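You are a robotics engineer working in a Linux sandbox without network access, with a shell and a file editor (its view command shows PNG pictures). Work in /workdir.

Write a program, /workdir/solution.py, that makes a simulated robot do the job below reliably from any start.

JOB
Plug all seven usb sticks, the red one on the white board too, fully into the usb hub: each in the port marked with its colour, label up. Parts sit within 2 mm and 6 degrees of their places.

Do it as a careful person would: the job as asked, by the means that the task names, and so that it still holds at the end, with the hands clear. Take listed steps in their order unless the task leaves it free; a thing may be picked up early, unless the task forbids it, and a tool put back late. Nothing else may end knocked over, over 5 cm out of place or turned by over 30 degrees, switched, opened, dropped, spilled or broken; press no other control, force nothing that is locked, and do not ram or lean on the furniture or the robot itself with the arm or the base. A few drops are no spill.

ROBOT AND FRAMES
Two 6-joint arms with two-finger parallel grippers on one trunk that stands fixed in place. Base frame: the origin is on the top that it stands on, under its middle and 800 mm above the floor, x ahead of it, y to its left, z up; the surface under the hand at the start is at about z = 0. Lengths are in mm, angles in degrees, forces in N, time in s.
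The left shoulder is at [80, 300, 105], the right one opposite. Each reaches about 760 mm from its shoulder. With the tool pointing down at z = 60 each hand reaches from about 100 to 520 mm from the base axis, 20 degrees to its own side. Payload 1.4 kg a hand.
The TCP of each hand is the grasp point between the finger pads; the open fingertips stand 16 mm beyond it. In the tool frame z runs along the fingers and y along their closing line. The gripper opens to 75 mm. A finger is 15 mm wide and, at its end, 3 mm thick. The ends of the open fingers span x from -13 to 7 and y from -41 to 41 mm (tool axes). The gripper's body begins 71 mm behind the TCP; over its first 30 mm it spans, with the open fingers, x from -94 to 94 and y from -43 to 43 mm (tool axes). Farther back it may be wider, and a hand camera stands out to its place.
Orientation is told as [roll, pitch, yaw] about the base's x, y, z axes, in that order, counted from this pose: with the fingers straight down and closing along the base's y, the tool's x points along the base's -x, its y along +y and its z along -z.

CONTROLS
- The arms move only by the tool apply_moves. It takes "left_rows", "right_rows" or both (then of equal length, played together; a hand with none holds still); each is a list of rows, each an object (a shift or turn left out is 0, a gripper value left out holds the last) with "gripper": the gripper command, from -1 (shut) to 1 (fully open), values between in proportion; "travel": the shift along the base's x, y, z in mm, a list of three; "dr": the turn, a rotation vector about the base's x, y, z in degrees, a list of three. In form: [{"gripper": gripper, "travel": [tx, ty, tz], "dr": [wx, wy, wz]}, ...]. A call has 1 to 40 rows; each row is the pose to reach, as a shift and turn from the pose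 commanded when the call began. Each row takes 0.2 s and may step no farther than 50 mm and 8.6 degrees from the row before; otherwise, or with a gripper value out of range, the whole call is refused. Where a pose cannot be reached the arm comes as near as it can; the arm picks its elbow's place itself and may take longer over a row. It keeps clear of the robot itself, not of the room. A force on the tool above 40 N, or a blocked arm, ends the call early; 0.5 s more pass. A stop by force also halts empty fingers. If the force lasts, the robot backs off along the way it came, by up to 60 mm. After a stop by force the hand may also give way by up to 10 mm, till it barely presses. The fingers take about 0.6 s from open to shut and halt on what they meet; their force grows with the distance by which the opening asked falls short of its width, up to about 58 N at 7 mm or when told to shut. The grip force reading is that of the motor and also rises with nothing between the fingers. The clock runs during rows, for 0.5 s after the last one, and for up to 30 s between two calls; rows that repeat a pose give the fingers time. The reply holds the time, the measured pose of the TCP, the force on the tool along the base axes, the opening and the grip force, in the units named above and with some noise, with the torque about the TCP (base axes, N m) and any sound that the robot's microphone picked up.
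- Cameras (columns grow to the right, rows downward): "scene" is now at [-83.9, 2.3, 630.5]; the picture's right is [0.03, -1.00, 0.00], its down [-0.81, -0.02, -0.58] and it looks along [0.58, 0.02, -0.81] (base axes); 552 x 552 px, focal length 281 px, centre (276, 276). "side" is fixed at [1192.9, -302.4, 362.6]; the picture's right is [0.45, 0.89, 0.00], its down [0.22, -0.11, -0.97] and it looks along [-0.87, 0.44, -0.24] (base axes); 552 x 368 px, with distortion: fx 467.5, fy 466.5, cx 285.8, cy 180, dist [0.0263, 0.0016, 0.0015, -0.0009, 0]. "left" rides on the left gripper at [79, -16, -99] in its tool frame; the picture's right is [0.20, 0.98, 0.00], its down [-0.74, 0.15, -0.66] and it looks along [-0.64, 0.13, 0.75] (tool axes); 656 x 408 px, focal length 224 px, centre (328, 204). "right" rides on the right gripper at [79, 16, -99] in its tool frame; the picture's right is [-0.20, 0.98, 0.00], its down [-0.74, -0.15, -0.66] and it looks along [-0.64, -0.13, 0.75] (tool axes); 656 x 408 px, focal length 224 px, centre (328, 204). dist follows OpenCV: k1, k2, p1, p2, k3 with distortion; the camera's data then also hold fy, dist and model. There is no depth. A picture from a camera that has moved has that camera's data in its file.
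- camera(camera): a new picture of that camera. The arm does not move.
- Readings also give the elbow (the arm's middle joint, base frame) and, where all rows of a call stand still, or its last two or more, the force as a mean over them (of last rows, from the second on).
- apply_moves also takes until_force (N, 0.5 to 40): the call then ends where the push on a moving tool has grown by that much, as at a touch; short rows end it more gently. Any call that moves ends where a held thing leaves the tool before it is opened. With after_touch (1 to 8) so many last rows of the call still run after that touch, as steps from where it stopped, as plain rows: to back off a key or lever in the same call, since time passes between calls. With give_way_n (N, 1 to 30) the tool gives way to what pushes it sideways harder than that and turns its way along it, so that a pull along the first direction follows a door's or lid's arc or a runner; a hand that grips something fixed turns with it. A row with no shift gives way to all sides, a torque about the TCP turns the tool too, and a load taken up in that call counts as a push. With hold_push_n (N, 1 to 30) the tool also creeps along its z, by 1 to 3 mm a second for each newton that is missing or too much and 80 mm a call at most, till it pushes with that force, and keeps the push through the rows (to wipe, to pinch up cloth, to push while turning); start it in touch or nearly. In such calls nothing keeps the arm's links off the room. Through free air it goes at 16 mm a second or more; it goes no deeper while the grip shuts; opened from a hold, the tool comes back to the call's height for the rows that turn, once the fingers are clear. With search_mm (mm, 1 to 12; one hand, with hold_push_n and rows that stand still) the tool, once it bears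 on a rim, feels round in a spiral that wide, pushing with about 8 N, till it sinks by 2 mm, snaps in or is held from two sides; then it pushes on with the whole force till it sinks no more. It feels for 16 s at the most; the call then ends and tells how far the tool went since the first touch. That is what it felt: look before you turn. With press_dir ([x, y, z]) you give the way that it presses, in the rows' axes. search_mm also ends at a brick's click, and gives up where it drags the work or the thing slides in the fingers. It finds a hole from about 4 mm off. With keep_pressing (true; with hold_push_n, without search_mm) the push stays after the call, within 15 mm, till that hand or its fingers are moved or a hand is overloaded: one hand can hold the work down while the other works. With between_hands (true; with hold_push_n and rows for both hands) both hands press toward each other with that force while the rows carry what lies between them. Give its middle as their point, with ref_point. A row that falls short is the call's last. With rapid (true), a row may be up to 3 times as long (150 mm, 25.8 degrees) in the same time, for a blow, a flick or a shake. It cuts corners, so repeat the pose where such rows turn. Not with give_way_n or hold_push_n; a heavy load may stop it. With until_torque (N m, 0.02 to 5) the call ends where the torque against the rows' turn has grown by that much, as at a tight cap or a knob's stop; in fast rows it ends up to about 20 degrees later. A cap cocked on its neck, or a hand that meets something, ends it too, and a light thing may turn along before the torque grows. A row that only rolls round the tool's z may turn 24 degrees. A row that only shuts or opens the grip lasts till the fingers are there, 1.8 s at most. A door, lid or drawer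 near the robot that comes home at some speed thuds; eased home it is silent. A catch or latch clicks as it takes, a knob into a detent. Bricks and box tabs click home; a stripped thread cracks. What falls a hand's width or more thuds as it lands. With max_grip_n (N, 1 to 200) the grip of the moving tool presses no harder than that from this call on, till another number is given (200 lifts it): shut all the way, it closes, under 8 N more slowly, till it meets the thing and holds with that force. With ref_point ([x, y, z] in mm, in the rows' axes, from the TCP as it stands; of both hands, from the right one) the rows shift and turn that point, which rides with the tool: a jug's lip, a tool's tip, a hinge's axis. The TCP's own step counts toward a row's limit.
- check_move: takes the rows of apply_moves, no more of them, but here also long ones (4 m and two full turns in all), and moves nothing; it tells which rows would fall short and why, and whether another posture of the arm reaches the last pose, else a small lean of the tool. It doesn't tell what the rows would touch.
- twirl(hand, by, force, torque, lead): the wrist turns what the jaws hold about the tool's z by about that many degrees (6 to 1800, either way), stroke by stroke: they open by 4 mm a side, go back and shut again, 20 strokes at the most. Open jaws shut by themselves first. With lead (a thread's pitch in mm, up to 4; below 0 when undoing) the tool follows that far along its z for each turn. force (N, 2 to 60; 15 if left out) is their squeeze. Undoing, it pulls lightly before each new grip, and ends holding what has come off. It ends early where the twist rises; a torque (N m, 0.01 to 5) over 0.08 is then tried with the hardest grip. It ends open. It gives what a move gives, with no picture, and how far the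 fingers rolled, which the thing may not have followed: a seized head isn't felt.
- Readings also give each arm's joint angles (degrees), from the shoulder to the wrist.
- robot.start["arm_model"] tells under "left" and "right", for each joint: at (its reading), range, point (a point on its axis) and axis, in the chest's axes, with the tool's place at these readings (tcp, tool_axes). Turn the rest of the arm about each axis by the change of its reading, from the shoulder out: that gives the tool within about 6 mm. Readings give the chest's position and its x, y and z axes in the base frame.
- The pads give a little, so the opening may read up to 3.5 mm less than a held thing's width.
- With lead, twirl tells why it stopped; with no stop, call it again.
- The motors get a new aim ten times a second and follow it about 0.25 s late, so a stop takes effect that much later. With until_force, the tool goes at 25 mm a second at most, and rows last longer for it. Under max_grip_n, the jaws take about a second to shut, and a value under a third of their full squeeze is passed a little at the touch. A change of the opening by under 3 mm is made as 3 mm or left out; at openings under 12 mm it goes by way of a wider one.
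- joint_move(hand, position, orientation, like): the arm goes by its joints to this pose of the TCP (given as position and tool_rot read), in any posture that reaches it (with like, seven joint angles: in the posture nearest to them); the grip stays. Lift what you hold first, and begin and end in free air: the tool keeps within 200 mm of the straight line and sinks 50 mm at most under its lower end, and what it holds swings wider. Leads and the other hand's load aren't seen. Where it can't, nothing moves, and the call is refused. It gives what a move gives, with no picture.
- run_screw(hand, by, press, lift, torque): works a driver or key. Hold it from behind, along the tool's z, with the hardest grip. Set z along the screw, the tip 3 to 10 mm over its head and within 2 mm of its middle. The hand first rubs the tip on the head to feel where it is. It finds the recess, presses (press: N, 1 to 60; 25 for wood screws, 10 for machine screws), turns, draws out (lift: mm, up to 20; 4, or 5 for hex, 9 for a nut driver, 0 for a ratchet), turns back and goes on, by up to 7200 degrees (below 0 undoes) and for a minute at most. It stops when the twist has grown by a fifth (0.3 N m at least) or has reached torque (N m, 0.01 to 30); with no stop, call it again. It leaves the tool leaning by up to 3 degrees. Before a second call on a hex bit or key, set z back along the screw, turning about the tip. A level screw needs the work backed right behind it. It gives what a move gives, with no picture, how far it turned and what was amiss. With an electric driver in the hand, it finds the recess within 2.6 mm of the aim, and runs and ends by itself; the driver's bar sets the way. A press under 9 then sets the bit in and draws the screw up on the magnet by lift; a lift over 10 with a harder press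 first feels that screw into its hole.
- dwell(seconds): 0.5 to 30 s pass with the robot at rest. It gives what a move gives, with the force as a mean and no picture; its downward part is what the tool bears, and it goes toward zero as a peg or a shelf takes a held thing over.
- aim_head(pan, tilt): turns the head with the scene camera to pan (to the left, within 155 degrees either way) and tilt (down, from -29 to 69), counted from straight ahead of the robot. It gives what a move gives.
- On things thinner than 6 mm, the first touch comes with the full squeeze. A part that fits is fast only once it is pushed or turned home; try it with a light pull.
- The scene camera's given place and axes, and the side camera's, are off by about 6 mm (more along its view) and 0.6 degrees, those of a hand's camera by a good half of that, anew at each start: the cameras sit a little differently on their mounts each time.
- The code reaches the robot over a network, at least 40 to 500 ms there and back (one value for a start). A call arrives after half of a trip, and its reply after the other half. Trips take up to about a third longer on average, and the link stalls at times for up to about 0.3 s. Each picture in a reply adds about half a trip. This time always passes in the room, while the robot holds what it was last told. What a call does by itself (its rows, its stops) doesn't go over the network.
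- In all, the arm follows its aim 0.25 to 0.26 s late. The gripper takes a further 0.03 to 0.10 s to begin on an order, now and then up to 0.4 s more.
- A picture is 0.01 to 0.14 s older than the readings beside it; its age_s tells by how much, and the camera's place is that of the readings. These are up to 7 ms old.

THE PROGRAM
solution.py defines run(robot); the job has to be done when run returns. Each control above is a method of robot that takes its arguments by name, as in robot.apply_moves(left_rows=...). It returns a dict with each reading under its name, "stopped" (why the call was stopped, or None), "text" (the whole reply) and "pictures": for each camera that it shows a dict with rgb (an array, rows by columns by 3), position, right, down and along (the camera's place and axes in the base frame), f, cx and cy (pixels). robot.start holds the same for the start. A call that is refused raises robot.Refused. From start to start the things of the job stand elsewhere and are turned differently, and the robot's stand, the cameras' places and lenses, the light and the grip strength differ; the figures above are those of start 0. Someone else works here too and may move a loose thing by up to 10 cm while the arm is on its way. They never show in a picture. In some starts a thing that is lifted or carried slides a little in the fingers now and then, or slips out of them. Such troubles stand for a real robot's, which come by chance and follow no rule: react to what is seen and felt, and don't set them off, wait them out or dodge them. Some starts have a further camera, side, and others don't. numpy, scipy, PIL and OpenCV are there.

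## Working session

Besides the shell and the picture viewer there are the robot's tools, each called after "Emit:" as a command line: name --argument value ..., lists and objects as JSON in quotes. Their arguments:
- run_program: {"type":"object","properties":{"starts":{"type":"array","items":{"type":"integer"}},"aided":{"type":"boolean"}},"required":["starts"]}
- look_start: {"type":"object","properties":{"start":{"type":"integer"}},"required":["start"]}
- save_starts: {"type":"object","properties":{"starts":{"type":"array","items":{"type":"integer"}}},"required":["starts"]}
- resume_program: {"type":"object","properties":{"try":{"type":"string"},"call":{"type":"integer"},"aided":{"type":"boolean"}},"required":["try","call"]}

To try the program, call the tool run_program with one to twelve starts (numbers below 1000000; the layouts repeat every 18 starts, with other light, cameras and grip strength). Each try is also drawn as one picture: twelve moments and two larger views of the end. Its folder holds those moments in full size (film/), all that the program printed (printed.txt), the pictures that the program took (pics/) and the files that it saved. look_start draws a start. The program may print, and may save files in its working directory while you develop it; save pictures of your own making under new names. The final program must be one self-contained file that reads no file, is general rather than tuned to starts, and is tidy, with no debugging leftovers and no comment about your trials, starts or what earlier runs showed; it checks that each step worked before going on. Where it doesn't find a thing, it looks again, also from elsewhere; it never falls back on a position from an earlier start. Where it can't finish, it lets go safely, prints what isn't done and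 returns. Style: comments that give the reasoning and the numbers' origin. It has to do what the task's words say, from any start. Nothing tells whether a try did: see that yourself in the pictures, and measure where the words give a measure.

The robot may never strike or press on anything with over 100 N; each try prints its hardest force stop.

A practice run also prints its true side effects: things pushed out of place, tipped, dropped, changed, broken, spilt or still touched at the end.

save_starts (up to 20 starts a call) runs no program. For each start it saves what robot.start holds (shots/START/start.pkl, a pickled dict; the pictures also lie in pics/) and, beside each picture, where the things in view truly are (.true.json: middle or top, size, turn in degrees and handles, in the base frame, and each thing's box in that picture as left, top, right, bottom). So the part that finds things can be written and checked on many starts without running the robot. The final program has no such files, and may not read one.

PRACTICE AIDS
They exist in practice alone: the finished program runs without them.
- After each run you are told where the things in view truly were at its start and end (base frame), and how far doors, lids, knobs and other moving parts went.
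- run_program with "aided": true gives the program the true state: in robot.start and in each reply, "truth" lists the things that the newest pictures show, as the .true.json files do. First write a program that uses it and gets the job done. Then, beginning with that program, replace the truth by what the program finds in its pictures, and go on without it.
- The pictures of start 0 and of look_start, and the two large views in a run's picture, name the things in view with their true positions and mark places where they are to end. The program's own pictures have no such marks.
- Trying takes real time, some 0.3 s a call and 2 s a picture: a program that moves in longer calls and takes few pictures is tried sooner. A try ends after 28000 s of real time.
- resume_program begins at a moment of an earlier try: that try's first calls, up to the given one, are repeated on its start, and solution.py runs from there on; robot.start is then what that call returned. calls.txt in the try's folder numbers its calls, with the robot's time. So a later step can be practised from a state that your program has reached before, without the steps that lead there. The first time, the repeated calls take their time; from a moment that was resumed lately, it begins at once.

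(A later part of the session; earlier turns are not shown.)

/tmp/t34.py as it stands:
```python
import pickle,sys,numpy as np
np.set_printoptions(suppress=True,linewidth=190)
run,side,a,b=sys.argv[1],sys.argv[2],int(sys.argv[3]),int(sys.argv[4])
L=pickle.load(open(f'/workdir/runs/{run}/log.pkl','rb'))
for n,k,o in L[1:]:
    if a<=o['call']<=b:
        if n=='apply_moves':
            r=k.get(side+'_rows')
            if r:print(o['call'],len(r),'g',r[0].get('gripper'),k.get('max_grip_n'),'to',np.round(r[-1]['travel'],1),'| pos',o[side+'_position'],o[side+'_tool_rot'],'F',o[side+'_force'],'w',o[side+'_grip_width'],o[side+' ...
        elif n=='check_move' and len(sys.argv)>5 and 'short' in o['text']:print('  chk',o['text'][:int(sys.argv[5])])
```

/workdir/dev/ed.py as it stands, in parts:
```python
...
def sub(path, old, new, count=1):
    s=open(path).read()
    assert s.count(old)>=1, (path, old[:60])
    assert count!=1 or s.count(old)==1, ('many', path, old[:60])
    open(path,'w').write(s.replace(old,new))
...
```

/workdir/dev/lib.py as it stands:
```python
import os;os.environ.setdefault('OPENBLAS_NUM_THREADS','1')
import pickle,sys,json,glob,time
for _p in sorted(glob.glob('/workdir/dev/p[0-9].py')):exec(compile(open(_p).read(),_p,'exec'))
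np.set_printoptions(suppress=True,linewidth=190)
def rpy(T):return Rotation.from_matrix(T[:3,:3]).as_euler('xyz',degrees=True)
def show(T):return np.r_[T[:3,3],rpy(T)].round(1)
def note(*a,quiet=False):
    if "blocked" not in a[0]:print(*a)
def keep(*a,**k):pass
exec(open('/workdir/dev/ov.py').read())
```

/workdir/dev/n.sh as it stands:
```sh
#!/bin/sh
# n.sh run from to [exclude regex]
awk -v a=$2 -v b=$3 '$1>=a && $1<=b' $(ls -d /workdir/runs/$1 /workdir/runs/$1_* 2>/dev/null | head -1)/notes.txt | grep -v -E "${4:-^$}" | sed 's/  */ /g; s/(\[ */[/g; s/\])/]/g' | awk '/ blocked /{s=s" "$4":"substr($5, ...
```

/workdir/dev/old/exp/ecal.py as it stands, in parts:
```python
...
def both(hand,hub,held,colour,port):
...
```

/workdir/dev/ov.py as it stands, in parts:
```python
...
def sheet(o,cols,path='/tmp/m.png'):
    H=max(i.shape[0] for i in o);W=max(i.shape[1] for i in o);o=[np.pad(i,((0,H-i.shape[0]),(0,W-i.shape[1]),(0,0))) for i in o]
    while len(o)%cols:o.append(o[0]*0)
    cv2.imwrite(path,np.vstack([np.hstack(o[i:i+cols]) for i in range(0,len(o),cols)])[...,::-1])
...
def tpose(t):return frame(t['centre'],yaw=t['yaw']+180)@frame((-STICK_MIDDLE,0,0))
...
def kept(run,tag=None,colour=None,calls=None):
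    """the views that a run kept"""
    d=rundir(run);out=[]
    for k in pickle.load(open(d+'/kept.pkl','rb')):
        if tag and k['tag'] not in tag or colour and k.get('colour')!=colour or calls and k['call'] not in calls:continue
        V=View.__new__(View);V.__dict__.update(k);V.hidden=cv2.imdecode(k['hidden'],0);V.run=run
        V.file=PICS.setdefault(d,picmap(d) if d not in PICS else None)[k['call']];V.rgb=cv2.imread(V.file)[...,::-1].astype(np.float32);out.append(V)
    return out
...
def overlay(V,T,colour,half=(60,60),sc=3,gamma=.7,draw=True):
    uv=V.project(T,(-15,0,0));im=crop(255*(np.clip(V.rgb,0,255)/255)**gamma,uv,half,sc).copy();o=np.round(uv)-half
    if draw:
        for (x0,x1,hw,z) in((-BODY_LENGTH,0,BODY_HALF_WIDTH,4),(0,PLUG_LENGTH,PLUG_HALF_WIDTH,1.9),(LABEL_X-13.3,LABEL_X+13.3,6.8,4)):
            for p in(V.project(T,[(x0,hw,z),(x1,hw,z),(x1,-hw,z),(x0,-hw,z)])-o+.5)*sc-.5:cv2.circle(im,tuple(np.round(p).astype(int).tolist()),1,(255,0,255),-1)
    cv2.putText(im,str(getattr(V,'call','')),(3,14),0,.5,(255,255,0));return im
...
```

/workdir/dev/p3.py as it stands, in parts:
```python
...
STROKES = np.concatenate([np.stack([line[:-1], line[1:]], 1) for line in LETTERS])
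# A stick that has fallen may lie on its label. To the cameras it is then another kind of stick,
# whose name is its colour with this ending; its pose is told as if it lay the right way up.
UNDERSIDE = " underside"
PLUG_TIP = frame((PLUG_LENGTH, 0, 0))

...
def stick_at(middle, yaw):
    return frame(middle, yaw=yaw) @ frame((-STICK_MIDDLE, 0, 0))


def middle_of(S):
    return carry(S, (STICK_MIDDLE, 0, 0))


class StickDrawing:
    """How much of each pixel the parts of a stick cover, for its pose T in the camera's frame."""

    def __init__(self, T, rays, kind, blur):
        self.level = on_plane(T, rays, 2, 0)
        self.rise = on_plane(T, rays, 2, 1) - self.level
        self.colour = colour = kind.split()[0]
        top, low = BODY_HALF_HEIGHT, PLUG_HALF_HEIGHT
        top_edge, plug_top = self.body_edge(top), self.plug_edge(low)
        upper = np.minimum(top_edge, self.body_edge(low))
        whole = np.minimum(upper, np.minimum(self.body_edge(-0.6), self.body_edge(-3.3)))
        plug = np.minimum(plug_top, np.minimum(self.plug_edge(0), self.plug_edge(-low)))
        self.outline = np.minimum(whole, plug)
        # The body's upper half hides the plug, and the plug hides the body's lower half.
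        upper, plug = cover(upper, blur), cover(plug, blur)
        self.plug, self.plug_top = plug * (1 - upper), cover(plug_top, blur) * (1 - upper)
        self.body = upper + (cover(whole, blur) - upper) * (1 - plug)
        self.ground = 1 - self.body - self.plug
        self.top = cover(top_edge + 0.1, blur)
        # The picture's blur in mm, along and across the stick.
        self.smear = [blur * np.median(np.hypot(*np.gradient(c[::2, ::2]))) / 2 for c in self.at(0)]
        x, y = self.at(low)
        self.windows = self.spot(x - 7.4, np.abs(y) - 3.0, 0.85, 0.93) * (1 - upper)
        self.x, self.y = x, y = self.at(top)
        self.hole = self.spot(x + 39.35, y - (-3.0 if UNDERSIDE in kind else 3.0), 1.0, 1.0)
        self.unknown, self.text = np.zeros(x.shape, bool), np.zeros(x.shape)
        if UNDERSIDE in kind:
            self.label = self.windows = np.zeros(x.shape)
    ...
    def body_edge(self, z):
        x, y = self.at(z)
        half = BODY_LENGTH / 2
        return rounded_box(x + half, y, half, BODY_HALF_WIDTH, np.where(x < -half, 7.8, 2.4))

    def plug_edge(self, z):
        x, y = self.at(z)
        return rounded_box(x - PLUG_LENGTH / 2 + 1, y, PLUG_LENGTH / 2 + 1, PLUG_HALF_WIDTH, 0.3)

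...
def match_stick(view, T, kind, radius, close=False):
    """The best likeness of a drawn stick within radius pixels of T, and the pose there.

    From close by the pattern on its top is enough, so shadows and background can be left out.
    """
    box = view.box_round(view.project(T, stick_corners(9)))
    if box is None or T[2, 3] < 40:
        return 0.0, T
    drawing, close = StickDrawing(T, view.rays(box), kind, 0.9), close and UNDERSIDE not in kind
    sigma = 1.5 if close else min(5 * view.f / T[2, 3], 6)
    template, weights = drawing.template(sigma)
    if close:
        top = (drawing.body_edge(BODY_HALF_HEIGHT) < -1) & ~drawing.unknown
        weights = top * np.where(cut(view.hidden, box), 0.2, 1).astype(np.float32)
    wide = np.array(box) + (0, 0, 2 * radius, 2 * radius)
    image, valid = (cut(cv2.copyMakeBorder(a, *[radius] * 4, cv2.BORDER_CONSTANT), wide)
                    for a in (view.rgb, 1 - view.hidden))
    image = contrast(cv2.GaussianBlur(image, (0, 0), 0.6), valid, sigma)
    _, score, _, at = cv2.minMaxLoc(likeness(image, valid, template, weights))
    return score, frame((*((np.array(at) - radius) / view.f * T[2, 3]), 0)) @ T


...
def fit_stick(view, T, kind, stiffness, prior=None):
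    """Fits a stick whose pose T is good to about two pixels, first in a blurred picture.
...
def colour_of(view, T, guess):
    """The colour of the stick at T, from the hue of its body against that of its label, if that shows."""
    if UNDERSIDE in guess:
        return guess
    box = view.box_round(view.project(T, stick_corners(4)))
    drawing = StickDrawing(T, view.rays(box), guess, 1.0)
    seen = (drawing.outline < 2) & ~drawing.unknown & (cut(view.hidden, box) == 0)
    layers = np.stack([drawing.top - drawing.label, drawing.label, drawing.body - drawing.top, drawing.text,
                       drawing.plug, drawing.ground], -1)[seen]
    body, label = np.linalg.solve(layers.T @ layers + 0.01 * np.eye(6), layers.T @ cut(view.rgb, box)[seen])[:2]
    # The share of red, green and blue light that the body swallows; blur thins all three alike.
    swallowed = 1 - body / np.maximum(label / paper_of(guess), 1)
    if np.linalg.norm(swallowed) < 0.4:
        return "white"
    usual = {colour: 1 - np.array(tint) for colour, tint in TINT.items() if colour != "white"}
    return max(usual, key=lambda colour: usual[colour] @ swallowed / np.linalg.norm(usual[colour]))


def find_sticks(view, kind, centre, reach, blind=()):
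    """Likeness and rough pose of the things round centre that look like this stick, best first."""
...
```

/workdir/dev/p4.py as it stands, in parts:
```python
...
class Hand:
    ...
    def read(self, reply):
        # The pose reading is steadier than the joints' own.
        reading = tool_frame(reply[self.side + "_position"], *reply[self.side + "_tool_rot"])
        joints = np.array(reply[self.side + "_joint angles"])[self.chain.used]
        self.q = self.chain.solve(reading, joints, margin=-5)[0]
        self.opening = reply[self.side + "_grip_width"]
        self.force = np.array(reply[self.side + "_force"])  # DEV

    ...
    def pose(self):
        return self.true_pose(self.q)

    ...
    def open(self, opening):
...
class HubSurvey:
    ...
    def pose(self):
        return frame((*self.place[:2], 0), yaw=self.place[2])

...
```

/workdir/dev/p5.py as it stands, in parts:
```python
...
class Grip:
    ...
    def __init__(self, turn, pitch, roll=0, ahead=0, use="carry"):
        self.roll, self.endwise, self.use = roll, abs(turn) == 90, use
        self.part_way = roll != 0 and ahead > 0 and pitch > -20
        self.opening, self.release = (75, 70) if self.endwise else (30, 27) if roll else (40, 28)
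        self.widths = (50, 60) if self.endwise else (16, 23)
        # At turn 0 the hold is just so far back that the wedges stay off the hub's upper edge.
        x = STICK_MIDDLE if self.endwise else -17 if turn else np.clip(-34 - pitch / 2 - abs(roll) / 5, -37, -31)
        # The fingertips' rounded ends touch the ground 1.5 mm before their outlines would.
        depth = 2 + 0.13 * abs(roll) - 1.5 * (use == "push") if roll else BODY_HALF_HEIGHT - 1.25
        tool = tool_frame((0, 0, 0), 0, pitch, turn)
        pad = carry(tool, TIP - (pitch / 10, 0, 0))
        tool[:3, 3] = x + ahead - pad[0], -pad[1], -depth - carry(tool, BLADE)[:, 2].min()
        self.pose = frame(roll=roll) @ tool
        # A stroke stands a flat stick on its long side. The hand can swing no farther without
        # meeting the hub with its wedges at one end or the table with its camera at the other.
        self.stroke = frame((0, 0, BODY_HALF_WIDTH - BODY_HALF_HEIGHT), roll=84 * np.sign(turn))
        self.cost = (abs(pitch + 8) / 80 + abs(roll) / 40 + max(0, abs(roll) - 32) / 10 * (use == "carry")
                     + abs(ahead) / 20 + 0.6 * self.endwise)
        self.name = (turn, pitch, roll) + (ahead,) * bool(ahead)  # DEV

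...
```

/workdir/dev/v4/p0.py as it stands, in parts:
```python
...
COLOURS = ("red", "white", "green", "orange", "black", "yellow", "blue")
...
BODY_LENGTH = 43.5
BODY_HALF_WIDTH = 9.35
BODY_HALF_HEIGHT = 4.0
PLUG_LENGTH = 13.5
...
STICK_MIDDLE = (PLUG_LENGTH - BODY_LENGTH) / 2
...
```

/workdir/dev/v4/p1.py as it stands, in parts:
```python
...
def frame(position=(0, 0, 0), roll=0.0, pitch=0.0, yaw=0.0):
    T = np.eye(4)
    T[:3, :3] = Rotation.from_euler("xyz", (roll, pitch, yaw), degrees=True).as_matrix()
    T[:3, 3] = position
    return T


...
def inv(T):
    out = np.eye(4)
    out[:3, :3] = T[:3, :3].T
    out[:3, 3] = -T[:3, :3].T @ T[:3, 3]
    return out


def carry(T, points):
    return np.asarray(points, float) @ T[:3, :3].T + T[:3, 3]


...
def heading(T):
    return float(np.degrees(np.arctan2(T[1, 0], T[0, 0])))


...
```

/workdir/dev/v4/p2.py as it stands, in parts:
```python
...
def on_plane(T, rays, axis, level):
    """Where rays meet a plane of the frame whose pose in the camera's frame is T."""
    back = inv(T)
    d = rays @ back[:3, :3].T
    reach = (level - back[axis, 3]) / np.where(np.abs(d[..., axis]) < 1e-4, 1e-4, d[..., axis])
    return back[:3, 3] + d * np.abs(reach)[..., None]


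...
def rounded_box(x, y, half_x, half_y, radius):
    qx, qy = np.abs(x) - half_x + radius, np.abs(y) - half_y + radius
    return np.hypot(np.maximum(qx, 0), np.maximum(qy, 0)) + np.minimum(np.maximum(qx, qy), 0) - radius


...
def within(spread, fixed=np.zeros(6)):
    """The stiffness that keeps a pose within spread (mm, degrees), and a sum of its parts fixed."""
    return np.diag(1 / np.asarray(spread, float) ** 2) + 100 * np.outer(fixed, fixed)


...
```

```bash
cd /workdir; cat > /tmp/t45.py <<'E'
import pickle,sys,numpy as np,glob,re
n=0
for d in sorted(glob.glob('runs/02[2469]_*')+glob.glob('runs/019_*')+glob.glob('runs/03*')):
    try:N=open(d+'/notes.txt').read().split('\n')
    except: continue
    cur=None
    for l in N:
        m=re.match(r'\s*(\d+)\s+\d+ (\w+) (left|right) (\(.*\)) to',l)
        if m:cur=m[4];first=True;n+=1;continue
        if cur and ' load ' in l and first:
            first=False
            v=re.findall(r'\[([^\]]*)\]',l)
            a=np.array([float(x) for x in v[-1].split(',')]) if v else None
            if a is None or 'True' in l or np.abs(a[:3]).max()>2.2 or np.abs(a[3:]).max()>3:print(d[5:].replace('start',''),cur,re.sub(' +',' ',l)[:110])
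        if '!!' in l and ('left the tool' in l or 'slipped' in l):print(d[5:].replace('start',''),re.sub(' +',' ',l)[:100])
print(n)
E
python3 /tmp/t45.py
```

```text
019_1 (0, -8, 0)  190 539 load green [0.73, 0.44, 0.46] True ((0.42), ([-1.1, 0.4, -0.9, 0.3, -0.7, 0.1]))
019_1 (0, -8, 0)  332 852 load blue [0.43, 0.54, 0.33] True ((0.55), ([ 2.2, 1.6, 7.8, -7. , -19.2, -0.9]))
019_11  320 1104 !! yellow right (180, -8, 0) 33 stopped in row 21 (right hand): the held thing left the to
019_11 (0, 6, 0)  342 1167 load yellow [0.61, 0.4, 0.37] True ((0.45), ([-1. , 0.5, -0.5, 0.1, -0.6, 0.3]))
019_5 (0, -8, 0)  365 980 load green [0.57, 0.36, 0.39] True ((0.45), ([-0.6, 2.1, 0.8, 0.3, -3.7, 0. ]))
022_109 (0, -8, 0)  226 570 load orange [0.66, 0.47, 0.48] True ((0.59), ([ 1.1, 0.3, 1.4, 0.2, -0.5, 0.2]))
022_110 (-90, -28, 0)  111 375 load red [0.57, 0.42, 0.27] True ((0.45), ([ 1. , -0.7, 2.4, 0.3, -1.1, 1.3]))
022_114 (-90, -36, 0)  117 349 load red [0.47, 0.36, 0.26] False ((0.38), ([ 0.2, -0. , 0.9, 3.2, -0.6, 0.9]))
022_117 (0, -28, 0)  338 1098 load blue [0.36, 0.18, 0.27] True ((0.46), ([ 0.8, 0.1, 2. , -0.4, -0.9, -0.1]))
022_120 (-90, -18, 0)  115 344 load red [0.69, 0.41, 0.27] True ((0.45), ([ 1.3, 1. , -0.5, 2. , -1.6, 0.3]))
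022_121 (0, -21, 24, 8)  124 355 load red [0.58, 0.44, 0.49] True ((0.45), ([ 0.2, 0.1, 1. , 2.3, -1.1, -1.5]))
024_128 (-90, -28, 0)  100 366 load red [0.54, 0.39, 0.21] True ((0.52), ([ 1. , -0.6, 2.3, -0.2, -1.4, 1.1]))Traceback (most recent call last):
  File "/tmp/t45.py", line 14, in <module>
    if a is None or 'True' in l or np.abs(a[:3]).max()>2.2 or np.abs(a[3:]).max()>3:print(d[5:].replace('start',''),cur,re.sub(' +',' ',l)[:110])
                                                              ~~~~~~~~~~~~~~~~~^^
    return umr_maximum(a, axis, None, out, keepdims, initial, where)
ValueError: zero-size array to reduction operation maximum which has no identity
```

```bash
cd /workdir; sed -i 's/np.abs(a\[3:\]).max()>3/len(a)<6 or np.abs(a[3:]).max()>4/; s/or .True. in l or np.abs(a\[:3\]).max()>2.2/or np.abs(a[:3]).max()>3/' /tmp/t45.py; python3 /tmp/t45.py | cut -c1-150
```

```text
019_1 (0, -8, 0)  332 852 load blue [0.43, 0.54, 0.33] True ((0.55), ([ 2.2, 1.6, 7.8, -7. , -19.2, -0.9]))
019_11  320 1104 !! yellow right (180, -8, 0) 33 stopped in row 21 (right hand): the held thing left the to
024_128 (0, -36, 0)  393 1325 load yellow [0.23, 0.23, 0.27] False None
024_128  457 1518 !! red left (0, 6, -42) red the stick has slipped
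024_139 (0, -21, 24, 8)  123 441 load red [0.56, 0.37, 0.62] True ((0.82), ([ 0.7, 0. , -1.4, 1.9, 10.6, -0.5]))
026_129  217 671 !! orange left (0, -8, 0) orange stopped in row 5 (left hand): the held thing left the tool
026_140  105 327 !! push stopped in row 11 (left hand): the held thing left the tool; the commanded pose is 
026_146  120 367 !! red left (0, 6, -43.5) red stopped in row 7 (left hand): the held thing left the tool; t
029_182  127 446 !! red left (0, 6, -33.5, -1) red stopped in row 5 (left hand): the held thing left the too
367
```

```bash
cd /workdir
for d in runs/029_* runs/026_* runs/024_*; do echo -n "${d#runs/}: "; grep -E " (red|white) (left|right) .* to (red|white)" $d/notes.txt | awk '{$1="";$2="";print}' | sed 's/ to .*//' | tr '\n' ';' | cut -c1-120; echo; done; sed -n 1,110p dev/p2.py
```

```text
029_start167:   red left (0, 6, 0);  white left (0, -8, 0);

029_start168:   red left (0, -7, 16);  white left (0, -8, 0);

029_start170:   red left (0, -7, 16);  white left (0, -8, 0);

029_start173:   red left (0, -14, 31);  white left (0, -8, 0);

029_start175:   red left (0, -21, 24, 8);  red left (0, -14, 24, 8);  red left (0, -21, 24, 8);  white left (0, -8, 0);

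029_start176:   red left (0, 3, -33.5, -1);  white left (0, -14, 24);

029_start181:   red left (0, 0, -33.5, -1);  white left (0, -14, 24);

029_start182:   red left (0, 6, -33.5, -1);  white left (0, -14, 24);

029_start194:   red left (0, 3, -33.5, -1);  white left (0, -14, 24);

029_start200:   red left (0, 6, -33.5, -1);  white left (0, -14, 24);

026_start129:   red left (0, 6, 0);  white left (0, -8, 0);

026_start133:   red left (0, -8, 0);  white left (0, -8, 0);

026_start134:   red left (0, -7, 16);  white left (0, -8, 0);

026_start136:   red left (0, -8, 0);  white left (0, -8, 0);

026_start140:   red left (0, 6, -38);  white left (0, -14, 24);

026_start141:   red left (0, -8, 0);  white left (0, -8, 0);  white left (0, -18, 0);

026_start146:   red left (0, 6, -43.5);  white left (0, -14, 24);

026_start157:   red left (0, -21, 24, 8);  white left (0, -8, 0);

024_start128:   red left (0, 6, -42);  white left (0, -14, 24);  red left (0, 6, -42);  red left (0, 6, -46);

024_start135:   red left (0, -8, 0);  white right (0, -8, 0);

024_start137:   red left (0, -21, 24, 8);  white left (0, -8, 0);

024_start139:   red left (0, -21, 24, 8);  white left (0, -8, 0);

024_start142:   red left (0, -8, 0);  white left (0, -8, 0);

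024_start143:   red left (0, -8, 0);  white left (0, -8, 0);

# ---------------------------------------------------------------------------- pictures

BLUR = 0.6  # px; the width of an edge in a sharp picture
HUE_GAIN = 2.2


def camera_pose(picture):
    T = frame(picture["position"])
    axes = np.c_[picture["right"], picture["down"], picture["along"]]
    T[:3, :3] = Rotation.from_matrix(axes).as_matrix()
    return T


class View:
    """A picture, the pose of its camera and the pixels that the gripper covers."""

    def __init__(self, picture, pose):
        self.rgb = np.asarray(picture["rgb"], np.float32)
        self.f = picture["f"]
        self.centre = np.array([picture["cx"], picture["cy"]]) - 0.5
        self.pose = pose
        self.hidden = np.zeros(self.rgb.shape[:2], np.uint8)

    def project(self, T, points):
        """Pixels of points in a frame whose pose in the camera's frame is T."""
        q = carry(T, points)
        return q[..., :2] / np.maximum(q[..., 2:], 5.0) * self.f + self.centre

    def pixels(self, points):
        return self.project(inv(self.pose), points)

    def rays(self, box):
        u, v = np.meshgrid(np.arange(box[0], box[2]), np.arange(box[1], box[3]))
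        return np.stack([(u - self.centre[0]) / self.f, (v - self.centre[1]) / self.f,
                         np.ones(u.shape)], -1)

    def box_round(self, uv, margin=0):
        """The box round some pixels, cut to the picture, or None if little of it is left."""
        low = np.maximum(np.floor(uv.min(0)) - margin, 0).astype(int)
        high = np.minimum(np.ceil(uv.max(0)) + margin + 1, self.hidden.shape[::-1]).astype(int)
        return (*low, *high) if (high - low).min() > 4 else None

    def hide(self, T, corners, margin):
        hull = outline_of(self.project(T, corners))
        cv2.fillConvexPoly(self.hidden, hull, 1)
        cv2.polylines(self.hidden, [hull], True, 1, 2 * margin)

    def flatten(self, z, x_range, y_range, step, blind=()):
        """The picture laid onto a level plane (rows along x), and where that is valid.

        blind holds the corners of things that are to be left out.
        """
        x, y = np.meshgrid(np.arange(*x_range, step), np.arange(*y_range, step), indexing="ij")
        uv = self.pixels(np.stack([x, y, np.full(x.shape, z)], -1)).astype(np.float32)
        valid = 1 - self.hidden
        for corners in blind:
            cv2.fillConvexPoly(valid, outline_of(self.pixels(corners)), 0)
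        image = cv2.remap(self.rgb, uv, None, cv2.INTER_LINEAR, borderMode=cv2.BORDER_REPLICATE)
        return image, cv2.remap(valid, uv, None, cv2.INTER_NEAREST) > 0


def outline_of(uv):
    return cv2.convexHull(np.round(uv).astype(np.int32))


def cut(image, box):
    return image[box[1]:box[3], box[0]:box[2]]


def on_plane(T, rays, axis, level):
    """Where rays meet a plane of the frame whose pose in the camera's frame is T."""
    back = inv(T)
    d = rays @ back[:3, :3].T
    reach = (level - back[axis, 3]) / np.where(np.abs(d[..., axis]) < 1e-4, 1e-4, d[..., axis])
    return back[:3, 3] + d * np.abs(reach)[..., None]


def cover(distance, blur):
    """How much of each pixel a shape covers, given the signed distance from its outline."""
    slope = np.hypot(*np.gradient(distance))
    return ndtr(-distance / (np.maximum(slope, 1e-3) * blur))


def band(x, half, blur):
    return ndtr((half - x) / blur) - ndtr((-half - x) / blur)


def rounded_box(x, y, half_x, half_y, radius):
    qx, qy = np.abs(x) - half_x + radius, np.abs(y) - half_y + radius
    return np.hypot(np.maximum(qx, 0), np.maximum(qy, 0)) + np.minimum(np.maximum(qx, qy), 0) - radius


def high_pass(image, mask, sigma):
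    """The image less its local mean over the mask: shading and soft shadows drop out."""
    weight = mask.astype(np.float32)[..., None]
    sums = cv2.GaussianBlur(np.dstack([image * weight, weight]), (0, 0), sigma)
    return (image - sums[..., :-1] / (sums[..., -1:] + 1e-6)) * weight


def contrast(image, mask, sigma):
    """Local colour ratios, which are the same in light and in shade; hue counts more than brightness."""
    logs = np.log(np.asarray(image, np.float32) + 25)
    return high_pass(HUE_GAIN * logs - (HUE_GAIN - 1) * logs.mean(-1, keepdims=True), mask, sigma)


def likeness(image, mask, template, weights):
    """How like the template each place of the image is: 1 for the same, 0 for unrelated.

    Unlike a correlation, this also asks for the right strength of contrast. A place that is
    mostly hidden scores low.
```

```bash
cd /workdir; mkdir -p dev/v5; cp dev/p[0-9].py dev/v5/; cat dev/ed.py; cat > /tmp/e1.py <<'E'
exec(open('/workdir/dev/ed.py').read())
sub('p3','''# A stick that has fallen may lie on its label. To the cameras it is then another kind of stick,
# whose name is its colour with this ending; its pose is told as if it lay the right way up.
UNDERSIDE = " underside"
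''','''# A stick that has fallen may show the camera its underside, may stand on a long edge, or both.
# Its kind is its colour with these endings; its pose is told as if it lay the right way up.
UNDERSIDE, ON_EDGE = " underside", " on edge"
''')
sub('p3','''def middle_of(S):
    return carry(S, (STICK_MIDDLE, 0, 0))
''','''def middle_of(S):
    return carry(S, (STICK_MIDDLE, 0, 0))


def on_edge(S, roll):
    return S @ frame((0, 0, BODY_HALF_WIDTH - BODY_HALF_HEIGHT), roll=roll)
''')
sub('p3','''        self.level = on_plane(T, rays, 2, 0)
''','''        side = np.sign(inv(T)[1, 3])
        T = on_edge(T, -90 * side) if ON_EDGE in kind else T
        self.level = on_plane(T, rays, 2, 0)
''')
sub('p3','''        whole = np.minimum(upper, np.minimum(self.body_edge(-0.6), self.body_edge(-3.3)))
        plug = np.minimum(plug_top, np.minimum(self.plug_edge(0), self.plug_edge(-low)))
''','''        plug = np.minimum(plug_top, np.minimum(self.plug_edge(0), self.plug_edge(-low)))
        if ON_EDGE in kind:
            # From straight above, only the narrow sides of body and plug are left to see.
            for y in (8, 0):
                x, _, z = np.moveaxis(on_plane(T, rays, 1, -side * y), -1, 0)
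                upper = np.minimum(upper, rounded_box(x + BODY_LENGTH / 2 - y / 4, z, BODY_LENGTH / 2 - y / 4, top, 2))
                plug = np.minimum(plug, rounded_box(x - PLUG_LENGTH / 2, z, PLUG_LENGTH / 2, low, 0.3))
        whole = np.minimum(upper, np.minimum(self.body_edge(-0.6), self.body_edge(-3.3)))
''')
sub('p3','close and UNDERSIDE not in kind','close and kind in COLOURS')
sub('p3','''    if UNDERSIDE in guess:
        return guess''','''    if guess not in COLOURS:
        return guess''')
sub('p5','''frame((0, 0, BODY_HALF_WIDTH - BODY_HALF_HEIGHT), roll=84 * np.sign(turn))''','on_edge(frame(), 84 * np.sign(turn))')
E
python3 /tmp/e1.py; cat > /tmp/t46.py <<'E'
exec(open('/workdir/dev/lib.py').read())
# views in which a stick stands on its edge
cases=[('029_start175','red',(148,86)),('028_start146','red',(253,53)),('028_start146','black',(228,39)),('028_start147','orange',(348,-107)),('028_start153','black',(303,-57))]
o=[]
for run,c,xy in cases:
    n=0;last=None
    for V in kept(run,tag=('spot','survey')):
        t=[t for t in V.truth or [] if t['name']=='usb stick' and abs(t.get('tilt',0)-90)<10 and np.hypot(t['centre'][0]-xy[0],t['centre'][1]-xy[1])<8]
        if not t or V.call==last:continue
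        last=V.call;t=t[0];m=np.array(t['centre'],float)-(0,0,5.5)
        d=np.linalg.norm(V.pose[:3,3]-m)
        if d>300:continue
        res=[]
        for kind in (c,c+UNDERSIDE,c+ON_EDGE,c+UNDERSIDE+ON_EDGE):
            f=find_sticks(V,kind,m+(10,10,0),125)
            tr=[x for x in f if np.linalg.norm(middle_of(x[1])[:2]-m[:2])<18];fa=[x for x in f if np.linalg.norm(middle_of(x[1])[:2]-m[:2])>=18]
            fit=tr and fit_stick(V,inv(V.pose)@tr[0][1],kind,within((8,8,4,1,1,6)))
            res.append(('%.2f/%s/%.2f'%(tr[0][0] if tr else 0,'%.2f'%fit[2] if fit else '-',fa[0][0] if fa else 0),tr[0][0] if tr else 0,kind,fit))
        b=max(res,key=lambda r:r[1]);S=tpose(t)
        print(run[9:],c,V.call,V.tag[:2],round(d),'y',round((inv(frame(m,yaw=t['yaw']))@V.pose)[1,3]),*[r[0] for r in res],(middle_of(V.pose@b[3][0])-m).round() if b[3] else '')
        o.append(overlay(V,inv(V.pose)@stick_at(m,t['yaw']+180),c,half=(50,40),sc=2,draw=False))
        n+=1
        if n>=5:break
sheet(o,7)
E
python3 /tmp/t46.py
```

```text
import re
def sub(path, old, new, count=1):
    s=open(path).read()
    assert s.count(old)>=1, (path, old[:60])
    assert count!=1 or s.count(old)==1, ('many', path, old[:60])
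    open(path,'w').write(s.replace(old,new))
def between(path, first, last, new):
    s=open(path).read()
    assert s.count(first)==1,(path,first,s.count(first))
    a=s.index(first); b=s.index(last,a) if last else len(s)
    open(path,'w').write(s[:a]+new+s[b:])Traceback (most recent call last):
  File "/tmp/e1.py", line 2, in <module>
    sub('p3','''# A stick that has fallen may lie on its label. To the cameras it is then another kind of stick,
    ~~~^^^^^^^^^^^^^^^^^^^^^^^^^^^^^^^^^^^^^^^^^^^^^^^^^^^^^^^^^^^^^^^^^^^^^^^^^^^^^^^^^^^^^^^^^^^^^^^^^^^^^^^^^
    # whose name is its colour with this ending; its pose is told as if it lay the right way up.
    ^^^^^^^^^^^^^^^^^^^^^^^^^^^^^^^^^^^^^^^^^^^^^^^^^^^^^^^^^^^^^^^^^^^^^^^^^^^^^^^^^^^^^^^^^^^^
    ...<3 lines>...
    UNDERSIDE, ON_EDGE = " underside", " on edge"
    ^^^^^^^^^^^^^^^^^^^^^^^^^^^^^^^^^^^^^^^^^^^^^
    ''')
    ^^^^
  File "<string>", line 3, in sub
FileNotFoundError: [Errno 2] No such file or directory: 'p3'
Traceback (most recent call last):
  File "/tmp/t46.py", line 14, in <module>
    for kind in (c,c+UNDERSIDE,c+ON_EDGE,c+UNDERSIDE+ON_EDGE):
                                 ^^^^^^^
NameError: name 'ON_EDGE' is not defined
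```

View /tmp/m.png

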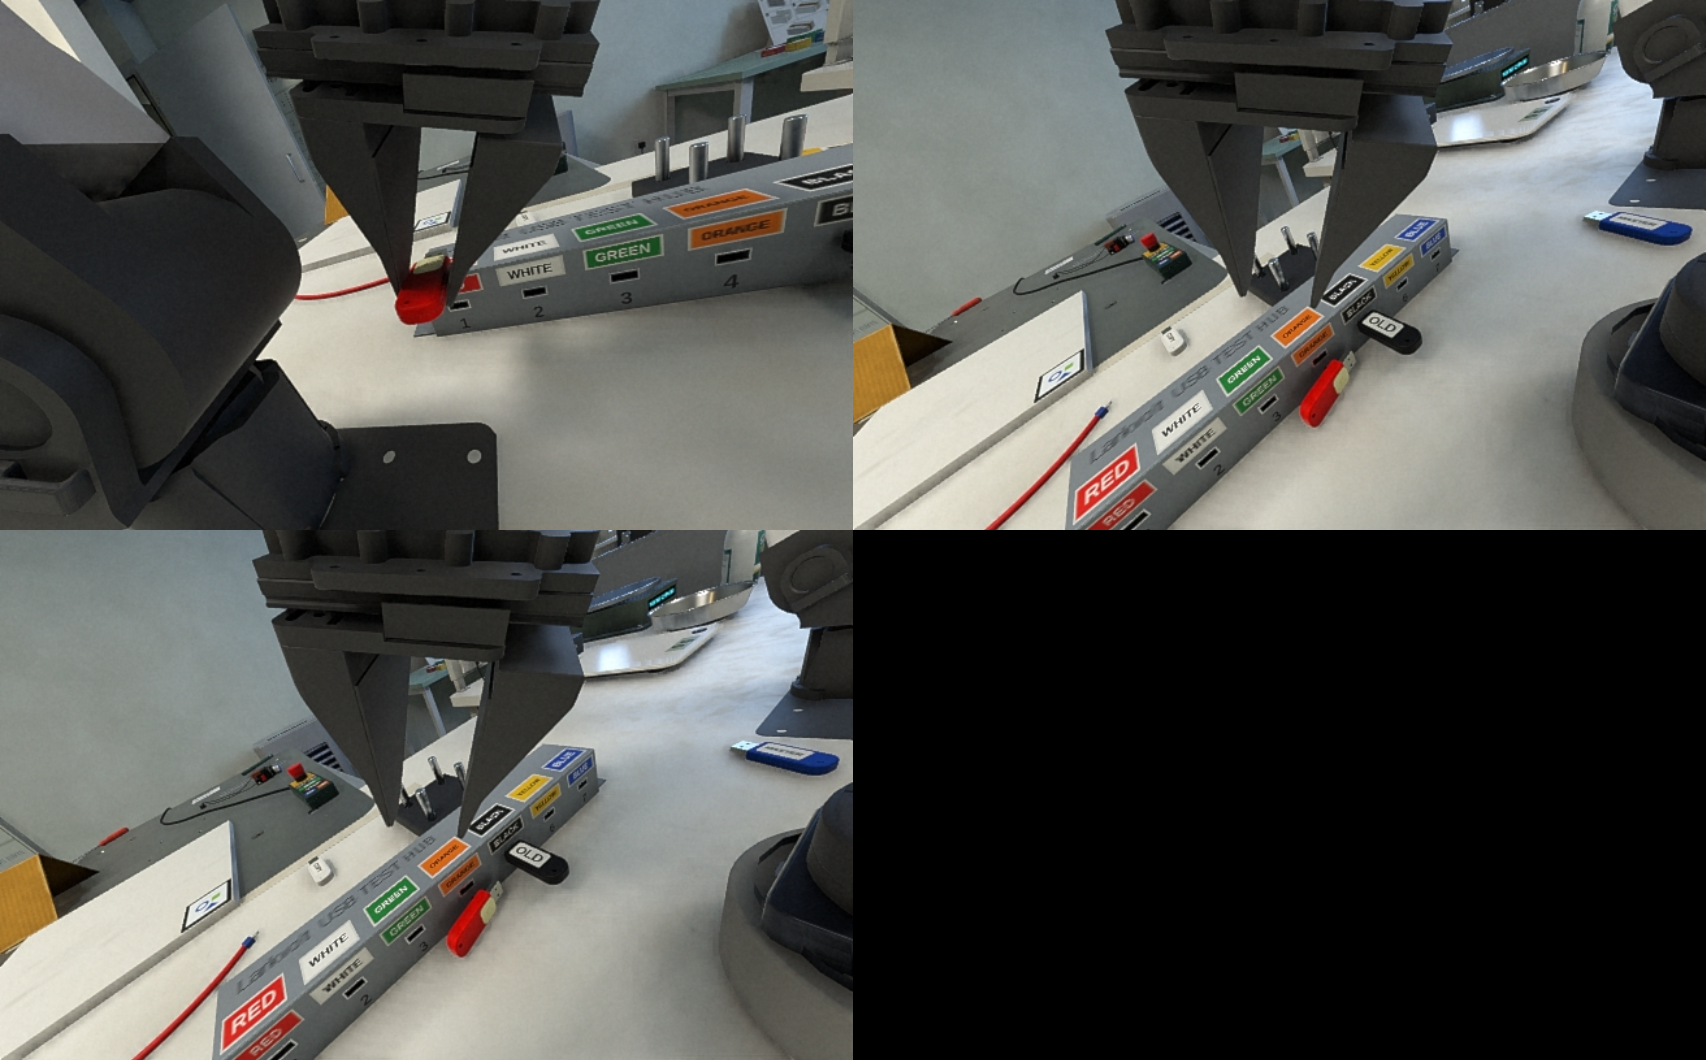

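```bash
cd /workdir; python3 - <<'E'
s=open('dev/ed.py').read()
s=s.replace("    s=open(path).read()\n","    path=path if '/' in path else f'/workdir/dev/{path}.py'\n    s=open(path).read()\n")
open('dev/ed.py','w').write(s)
E
python3 /tmp/e1.py; python3 /tmp/t46.py
```

```text
175 red 175 sp 222 y 111 0.47/0.79/0.47 0.53/0.73/0.42 0.75/0.43/0.42 0.55/0.60/0.00 [-1. -3.  2.]
175 red 184 su 289 y -156 0.00/-/0.00 0.00/-/0.00 0.00/-/0.00 0.00/-/0.00 Traceback (most recent call last):
  File "/tmp/t46.py", line 21, in <module>
    o.append(overlay(V,inv(V.pose)@stick_at(m,t['yaw']+180),c,half=(50,40),sc=2,draw=False))
             ~~~~~~~^^^^^^^^^^^^^^^^^^^^^^^^^^^^^^^^^^^^^^^^^^^^^^^^^^^^^^^^^^^^^^^^^^^^^^^
  File "<string>", line 48, in overlay
  File "<string>", line 3, in crop
cv2.error: OpenCV(4.12.0) /io/opencv/modules/imgproc/src/resize.cpp:4208: error: (-215:Assertion failed) !ssize.empty() in function 'resize'
```

```bash
cd /workdir; sed -i 's/        if d>300:continue/        uv=V.pixels(m)\n        if d>300 or not(20<uv[0]<636 and 20<uv[1]<388) or V.hidden[int(uv[1]),int(uv[0])]:continue/' /tmp/t46.py; python3 /tmp/t46.py
```

```text
175 red 175 sp 222 y 111 0.47/0.79/0.47 0.53/0.73/0.42 0.75/0.43/0.42 0.55/0.60/0.00 [-1. -3.  2.]
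175 red 202 su 291 y 10 0.00/-/0.00 0.00/-/0.51 0.53/0.82/0.48 0.49/0.81/0.41 [-6. 15. -0.]
175 red 225 su 273 y -150 0.00/-/0.17 0.00/-/0.50 0.00/-/0.00 0.00/-/0.44 
175 red 227 su 223 y 40 0.00/-/0.20 0.47/0.73/0.57 0.77/0.51/0.00 0.73/0.53/0.41 [-4.  9.  3.]
175 red 240 su 284 y 79 0.00/-/0.17 0.00/-/0.57 0.64/0.67/0.00 0.54/0.57/0.00 [-0.  5. -5.]
146 red 201 su 273 y -48 0.00/-/0.00 0.00/-/0.46 0.73/0.60/0.00 0.69/0.58/0.00 [-0. -6. -1.]
146 red 203 su 201 y -94 0.00/-/0.34 0.58/0.70/0.59 0.63/0.52/0.00 0.82/0.56/0.00 [ -6. -16.  -2.]
146 red 216 su 250 y 23 0.00/-/0.00 0.00/-/0.00 0.73/0.53/0.00 0.68/0.56/0.00 [ 1. -2. -5.]
146 red 219 sp 149 y -72 0.00/-/0.00 0.51/0.73/0.00 0.63/0.59/0.00 0.79/0.59/0.00 [ 1. -6. -2.]
146 red 228 su 215 y -88 0.00/-/0.00 0.42/0.76/0.00 0.59/0.65/0.00 0.74/0.64/0.00 [ 1. -2.  2.]
146 black 551 sp 206 y 44 0.00/-/0.00 0.00/-/0.00 0.76/0.50/0.00 0.54/0.54/0.00 [ 0. -4.  0.]
146 black 566 su 196 y 68 0.00/-/0.41 0.00/-/0.45 0.70/0.48/0.56 0.00/-/0.44 [ 1. -7. -6.]
146 black 579 su 233 y -2 0.00/-/0.43 0.00/-/0.43 0.00/-/0.54 0.00/-/0.71 
146 black 602 su 235 y -5 0.00/-/0.00 0.00/-/0.48 0.00/-/0.50 0.50/0.58/0.00 [-0. -7. -0.]
146 black 604 su 222 y 134 0.00/-/0.46 0.00/-/0.65 0.65/0.47/0.53 0.00/-/0.58 [ 0. -7. -2.]
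147 orange 361 sp 225 y 149 0.26/0.31/0.40 0.88/0.34/0.00 0.44/0.27/0.00 0.81/0.29/0.00 [  9. -12.   1.]
147 orange 364 sp 206 y 4 0.00/-/0.00 0.00/-/0.44 0.81/0.67/0.00 0.77/0.66/0.00 [10. -8. -7.]
147 orange 386 su 266 y 7 0.00/-/0.27 0.00/-/0.45 0.00/-/0.73 0.70/0.60/0.00 [16. -6. -1.]
147 orange 394 sp 208 y -7 0.00/-/0.00 0.00/-/0.44 0.68/0.83/0.00 0.69/0.83/0.00 [  5. -11.   1.]
147 orange 416 su 263 y -27 0.00/-/0.00 0.00/-/0.44 0.70/0.71/0.00 0.66/0.66/0.00 [  6. -13.  -0.]
153 black 414 sp 160 y 26 0.00/-/0.43 0.00/-/0.44 0.70/0.53/0.48 0.59/0.78/0.46 [ 3. -2.  1.]
153 black 436 su 234 y 68 0.00/-/0.45 0.00/-/0.52 0.66/0.54/0.49 0.00/-/0.52 [ 1. -3. -2.]
153 black 439 su 237 y 118 0.00/-/0.49 0.00/-/0.51 0.73/0.35/0.44 0.00/-/0.45 [ 4.  6. -4.]
153 black 441 su 247 y -78 0.00/-/0.31 0.00/-/0.51 0.00/-/0.57 0.63/0.54/0.52 [ 3. -0.  2.]
153 black 487 su 267 y -203 0.21/0.45/0.00 0.85/0.36/0.43 0.00/-/0.00 0.70/0.37/0.42 [ 7. -6.  0.]
```

```bash
cd /workdir; cat > /tmp/t47.py <<'E'
exec(open('/workdir/dev/lib.py').read())
# all spot views of run 028 in which the wanted stick is inverted: scores of all kinds
for s in (146,147,148,149,151,153):
    run=f'028_start{s}';last=None;cnt={}
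    for V in kept(run,tag=('spot',)):
        c=V.colour.split()[0]
        if V.call==last:continue
        last=V.call
        t=[t for t in V.truth or [] if t['name']=='usb stick' and t.get('tilt',0)>150 and np.linalg.norm(np.array(t['centre'])[:2]-middle_of(V.S)[:2])<60]
        if not t:continue
        t=t[0];m=np.array(t['centre'],float);key=(c,tuple(m//20));cnt[key]=cnt.get(key,0)+1
        if cnt[key]>2:continue
        res=[]
        for kind in (c,c+UNDERSIDE,c+ON_EDGE,c+UNDERSIDE+ON_EDGE):
            f=find_sticks(V,kind,(*middle_of(V.S)[:2],m[2]),125)
            tr=[x for x in f if np.linalg.norm(middle_of(x[1])[:2]-m[:2])<22];fa=[x for x in f if np.linalg.norm(middle_of(x[1])[:2]-m[:2])>=22]
            fit=tr and fit_stick(V,inv(V.pose)@tr[0][1],kind,within((8,8,4,1,1,6)))
            res.append('%.2f/%s/%.2f'%(tr[0][0] if tr else 0,'%.2f'%fit[2] if fit else '-',fa[0][0] if fa else 0))
        print(s,c,V.call,m,*res)
E
python3 /tmp/t47.py
```

```text
147 red 109 [339. 155.   4.] 0.00/-/0.32 0.67/0.64/0.59 0.00/-/0.45 0.53/0.69/0.00
147 red 112 [339. 155.   4.] 0.36/0.69/0.37 0.55/0.67/0.45 0.00/-/0.41 0.00/-/0.00
147 orange 427 [339. 155.   4.] 0.00/-/0.20 0.50/0.60/0.56 0.43/0.79/0.00 0.00/-/0.41
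147 orange 461 [339. 155.   4.] 0.00/-/0.00 0.47/0.64/0.52 0.00/-/0.41 0.00/-/0.00
153 green 254 [ 355. -112.    4.] 0.00/-/0.50 0.43/0.70/0.47 0.00/-/0.54 0.00/-/0.48
153 green 284 [ 355. -112.    4.] 0.15/0.65/0.38 0.83/0.41/0.00 0.00/-/0.51 0.00/-/0.51
153 green 303 [288. -75.  50.] 0.17/0.71/0.00 0.70/0.68/0.00 0.00/-/0.00 0.00/-/0.00
153 green 314 [288. -75.  50.] 0.18/0.72/0.00 0.71/0.69/0.00 0.00/-/0.00 0.00/-/0.00
153 green 342 [288. -41.  50.] 0.00/-/0.00 0.66/0.57/0.44 0.00/-/0.00 0.00/-/0.00
```

```bash
cd /workdir; python3 - <<'E'
exec(open('/workdir/dev/lib.py').read())
o=[]
for run,calls,m in (('028_start147',[109,112],(339,155,4)),('028_start153',[254,303,305,317,344],None)):
    last=None
    for V in kept(run,calls=calls):
        if V.call==last:continue
        last=V.call
        t=[t for t in V.truth or [] if t['name']=='usb stick' and t.get('tilt',0)>150][0]
        print(V.call,V.tag,t['centre'],t['yaw'],middle_of(V.S).round(),round(heading(V.S)))
        o.append(overlay(V,inv(V.pose)@tpose(t),'red',half=(70,55),sc=2,draw=False))
sheet(o,4)
E
dev/n.sh 028_start153 300 350 "hub " | cut -c1-150; python3 /tmp/t34.py 028_start153 right 304 312 | cut -c1-170
```

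```text
109 spot [339.0, 155.0, 4.0] -144.0 [369. 170.   4.] 15
112 spot [339.0, 155.0, 4.0] -144.0 [352. 147.  -2.] 34
254 spot [355.0, -112.0, 4.0] -165.0 [ 353. -116.    3.] 15
303 spot [288.0, -75.0, 50.0] -151.0 [291. -73.  50.] 30
344 inspect [288.0, -41.0, 50.0] -120.0 [289. -41.  50.] 60
 301 870 plan [('right', (90, 28, 0), 'over')]
 303 876 inspect green underside 0.71 ((0.67), [1.9, -1.5, 0.2, 0.7, -0.3, -0.7])
 303 876 green right (90, 28, 0) to over
 306 881 inspect green underside 0.66 ((0.74), [-0.3, 0.7, 0.2, 0.1, -0.3, -0.3])
 310 888 grasp [-0.4 0.5 1.3 -0.1 0.1 -0.1] 62.0 [1.6 1.7 1.1]
 310 888 !! green right (90, 28, 0) over the fingers shut to 62.0 mm
 312 891 plan [('right', (90, 28, 0), 'over')]
 314 898 inspect green underside 0.7 ((0.68), [0.3, -0.4, 0. , 0.8, -0. , 0.3])
 314 898 green right (90, 28, 0) to over
 318 904 inspect green underside 0.66 ((0.77), [0. , 0.2, 0.1, 0. , 0.1, -0.3])
 322 910 grasp [-0.2 -0.5 0.3 -0.1 -0.1 0.1] 60.1 [-0.1 1.5 2.9]
 322 910 !! green right (90, 28, 0) over the fingers shut to 60.1 mm
 324 913 plan [('right', (0, -8, 0), [-59.0, 60.0], ('right', (-90, 28, 0), 'over')]
 326 920 inspect green underside 0.64 ((0.62), [-2.2, -0.6, -2.8, 0. , 0.9, 0.8])
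 326 920 green right (0, -8, 0) to 26
 328 923 inspect green underside 0.67 ((0.65), [0.1, 0. , -0.4, 0. , 1.6, -0.3])
 332 931 grasp [-0.9 -0.2 0.6 -0. -0.3 0.1] 18.3 [-0.4 -1.4 -1. ]
 337 940 load green 0.32 None ((0.35), [-0.1, 0.1, -0.6, 0. , 2.2, 0.2])
 338 943 set [ 0.3 -0.2 -0.9 -0.1 0. -0.1] [ 0.5 -0.6 1.7]
 340 945 plan [('right', (-90, 28, 0), 'over')]
 342 953 inspect green underside 0.66 ((0.61), [0.6, 0.9, -0.2, -0.2, -0.2, 0.3])
 342 953 green right (-90, 28, 0) to over
 344 956 inspect green underside 0.66 ((0.65), [0.8, 0.2, 0. , -0.2, -0.7, -0.1])
 348 965 grasp [ 0.5 -1. 1.2 0.1 0.1 0. ] 55.8 [-0.5 0.5 -0.2]
304 9 g None None to [ 13.  -17.7 -40. ] | pos [284.1, -54.9, 91.6] [-0.6, 29.9, 121.9] F [-0.5, 0.4, -0.1] w 74.9 0.0  
305 6 g None None to [ 0.9 -0.2  0.4] | pos [285.5, -54.8, 91.9] [-0.7, 30.0, 121.8] F [-0.6, -0.6, -0.5] w 74.9 0.2  
307 9 g None None to [  5.   -9.3 -22.2] | pos [290.2, -64.7, 69.5] [-0.6, 30.1, 121.4] F [0.4, 0.1, 0.4] w 74.9 0.1  
308 1 g -1.0 5 to [0. 0. 0.] | pos [288.6, -65.8, 69.3] [-0.3, 30.1, 121.2] F [0.8, 2.1, -0.2] w 62.4 3.1  
309 1 g -1.0 15 to [0. 0. 0.] | pos [288.6, -65.7, 69.3] [-0.3, 30.1, 121.2] F [0.9, 1.6, 0.2] w 62.4 14.7  
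310 1 g -1.0 200 to [0. 0. 0.] | pos [288.8, -65.8, 69.3] [-0.3, 30.0, 121.3] F [1.6, 1.7, 1.1] w 62.0 50.2  
311 1 g 0.8666666666666667 None to [0. 0. 0.] | pos [288.7, -65.7, 69.3] [-0.3, 30.0, 121.3] F [-0.2, -0.6, -0.2] w 69.8 0.1  
312 5 g None None to [-5.7  9.6 21.4] | pos [285.5, -56.0, 91.5] [-1.2, 29.9, 120.8] F [-0.4, -0.6, -0.8] w 69.8 0.1  
```

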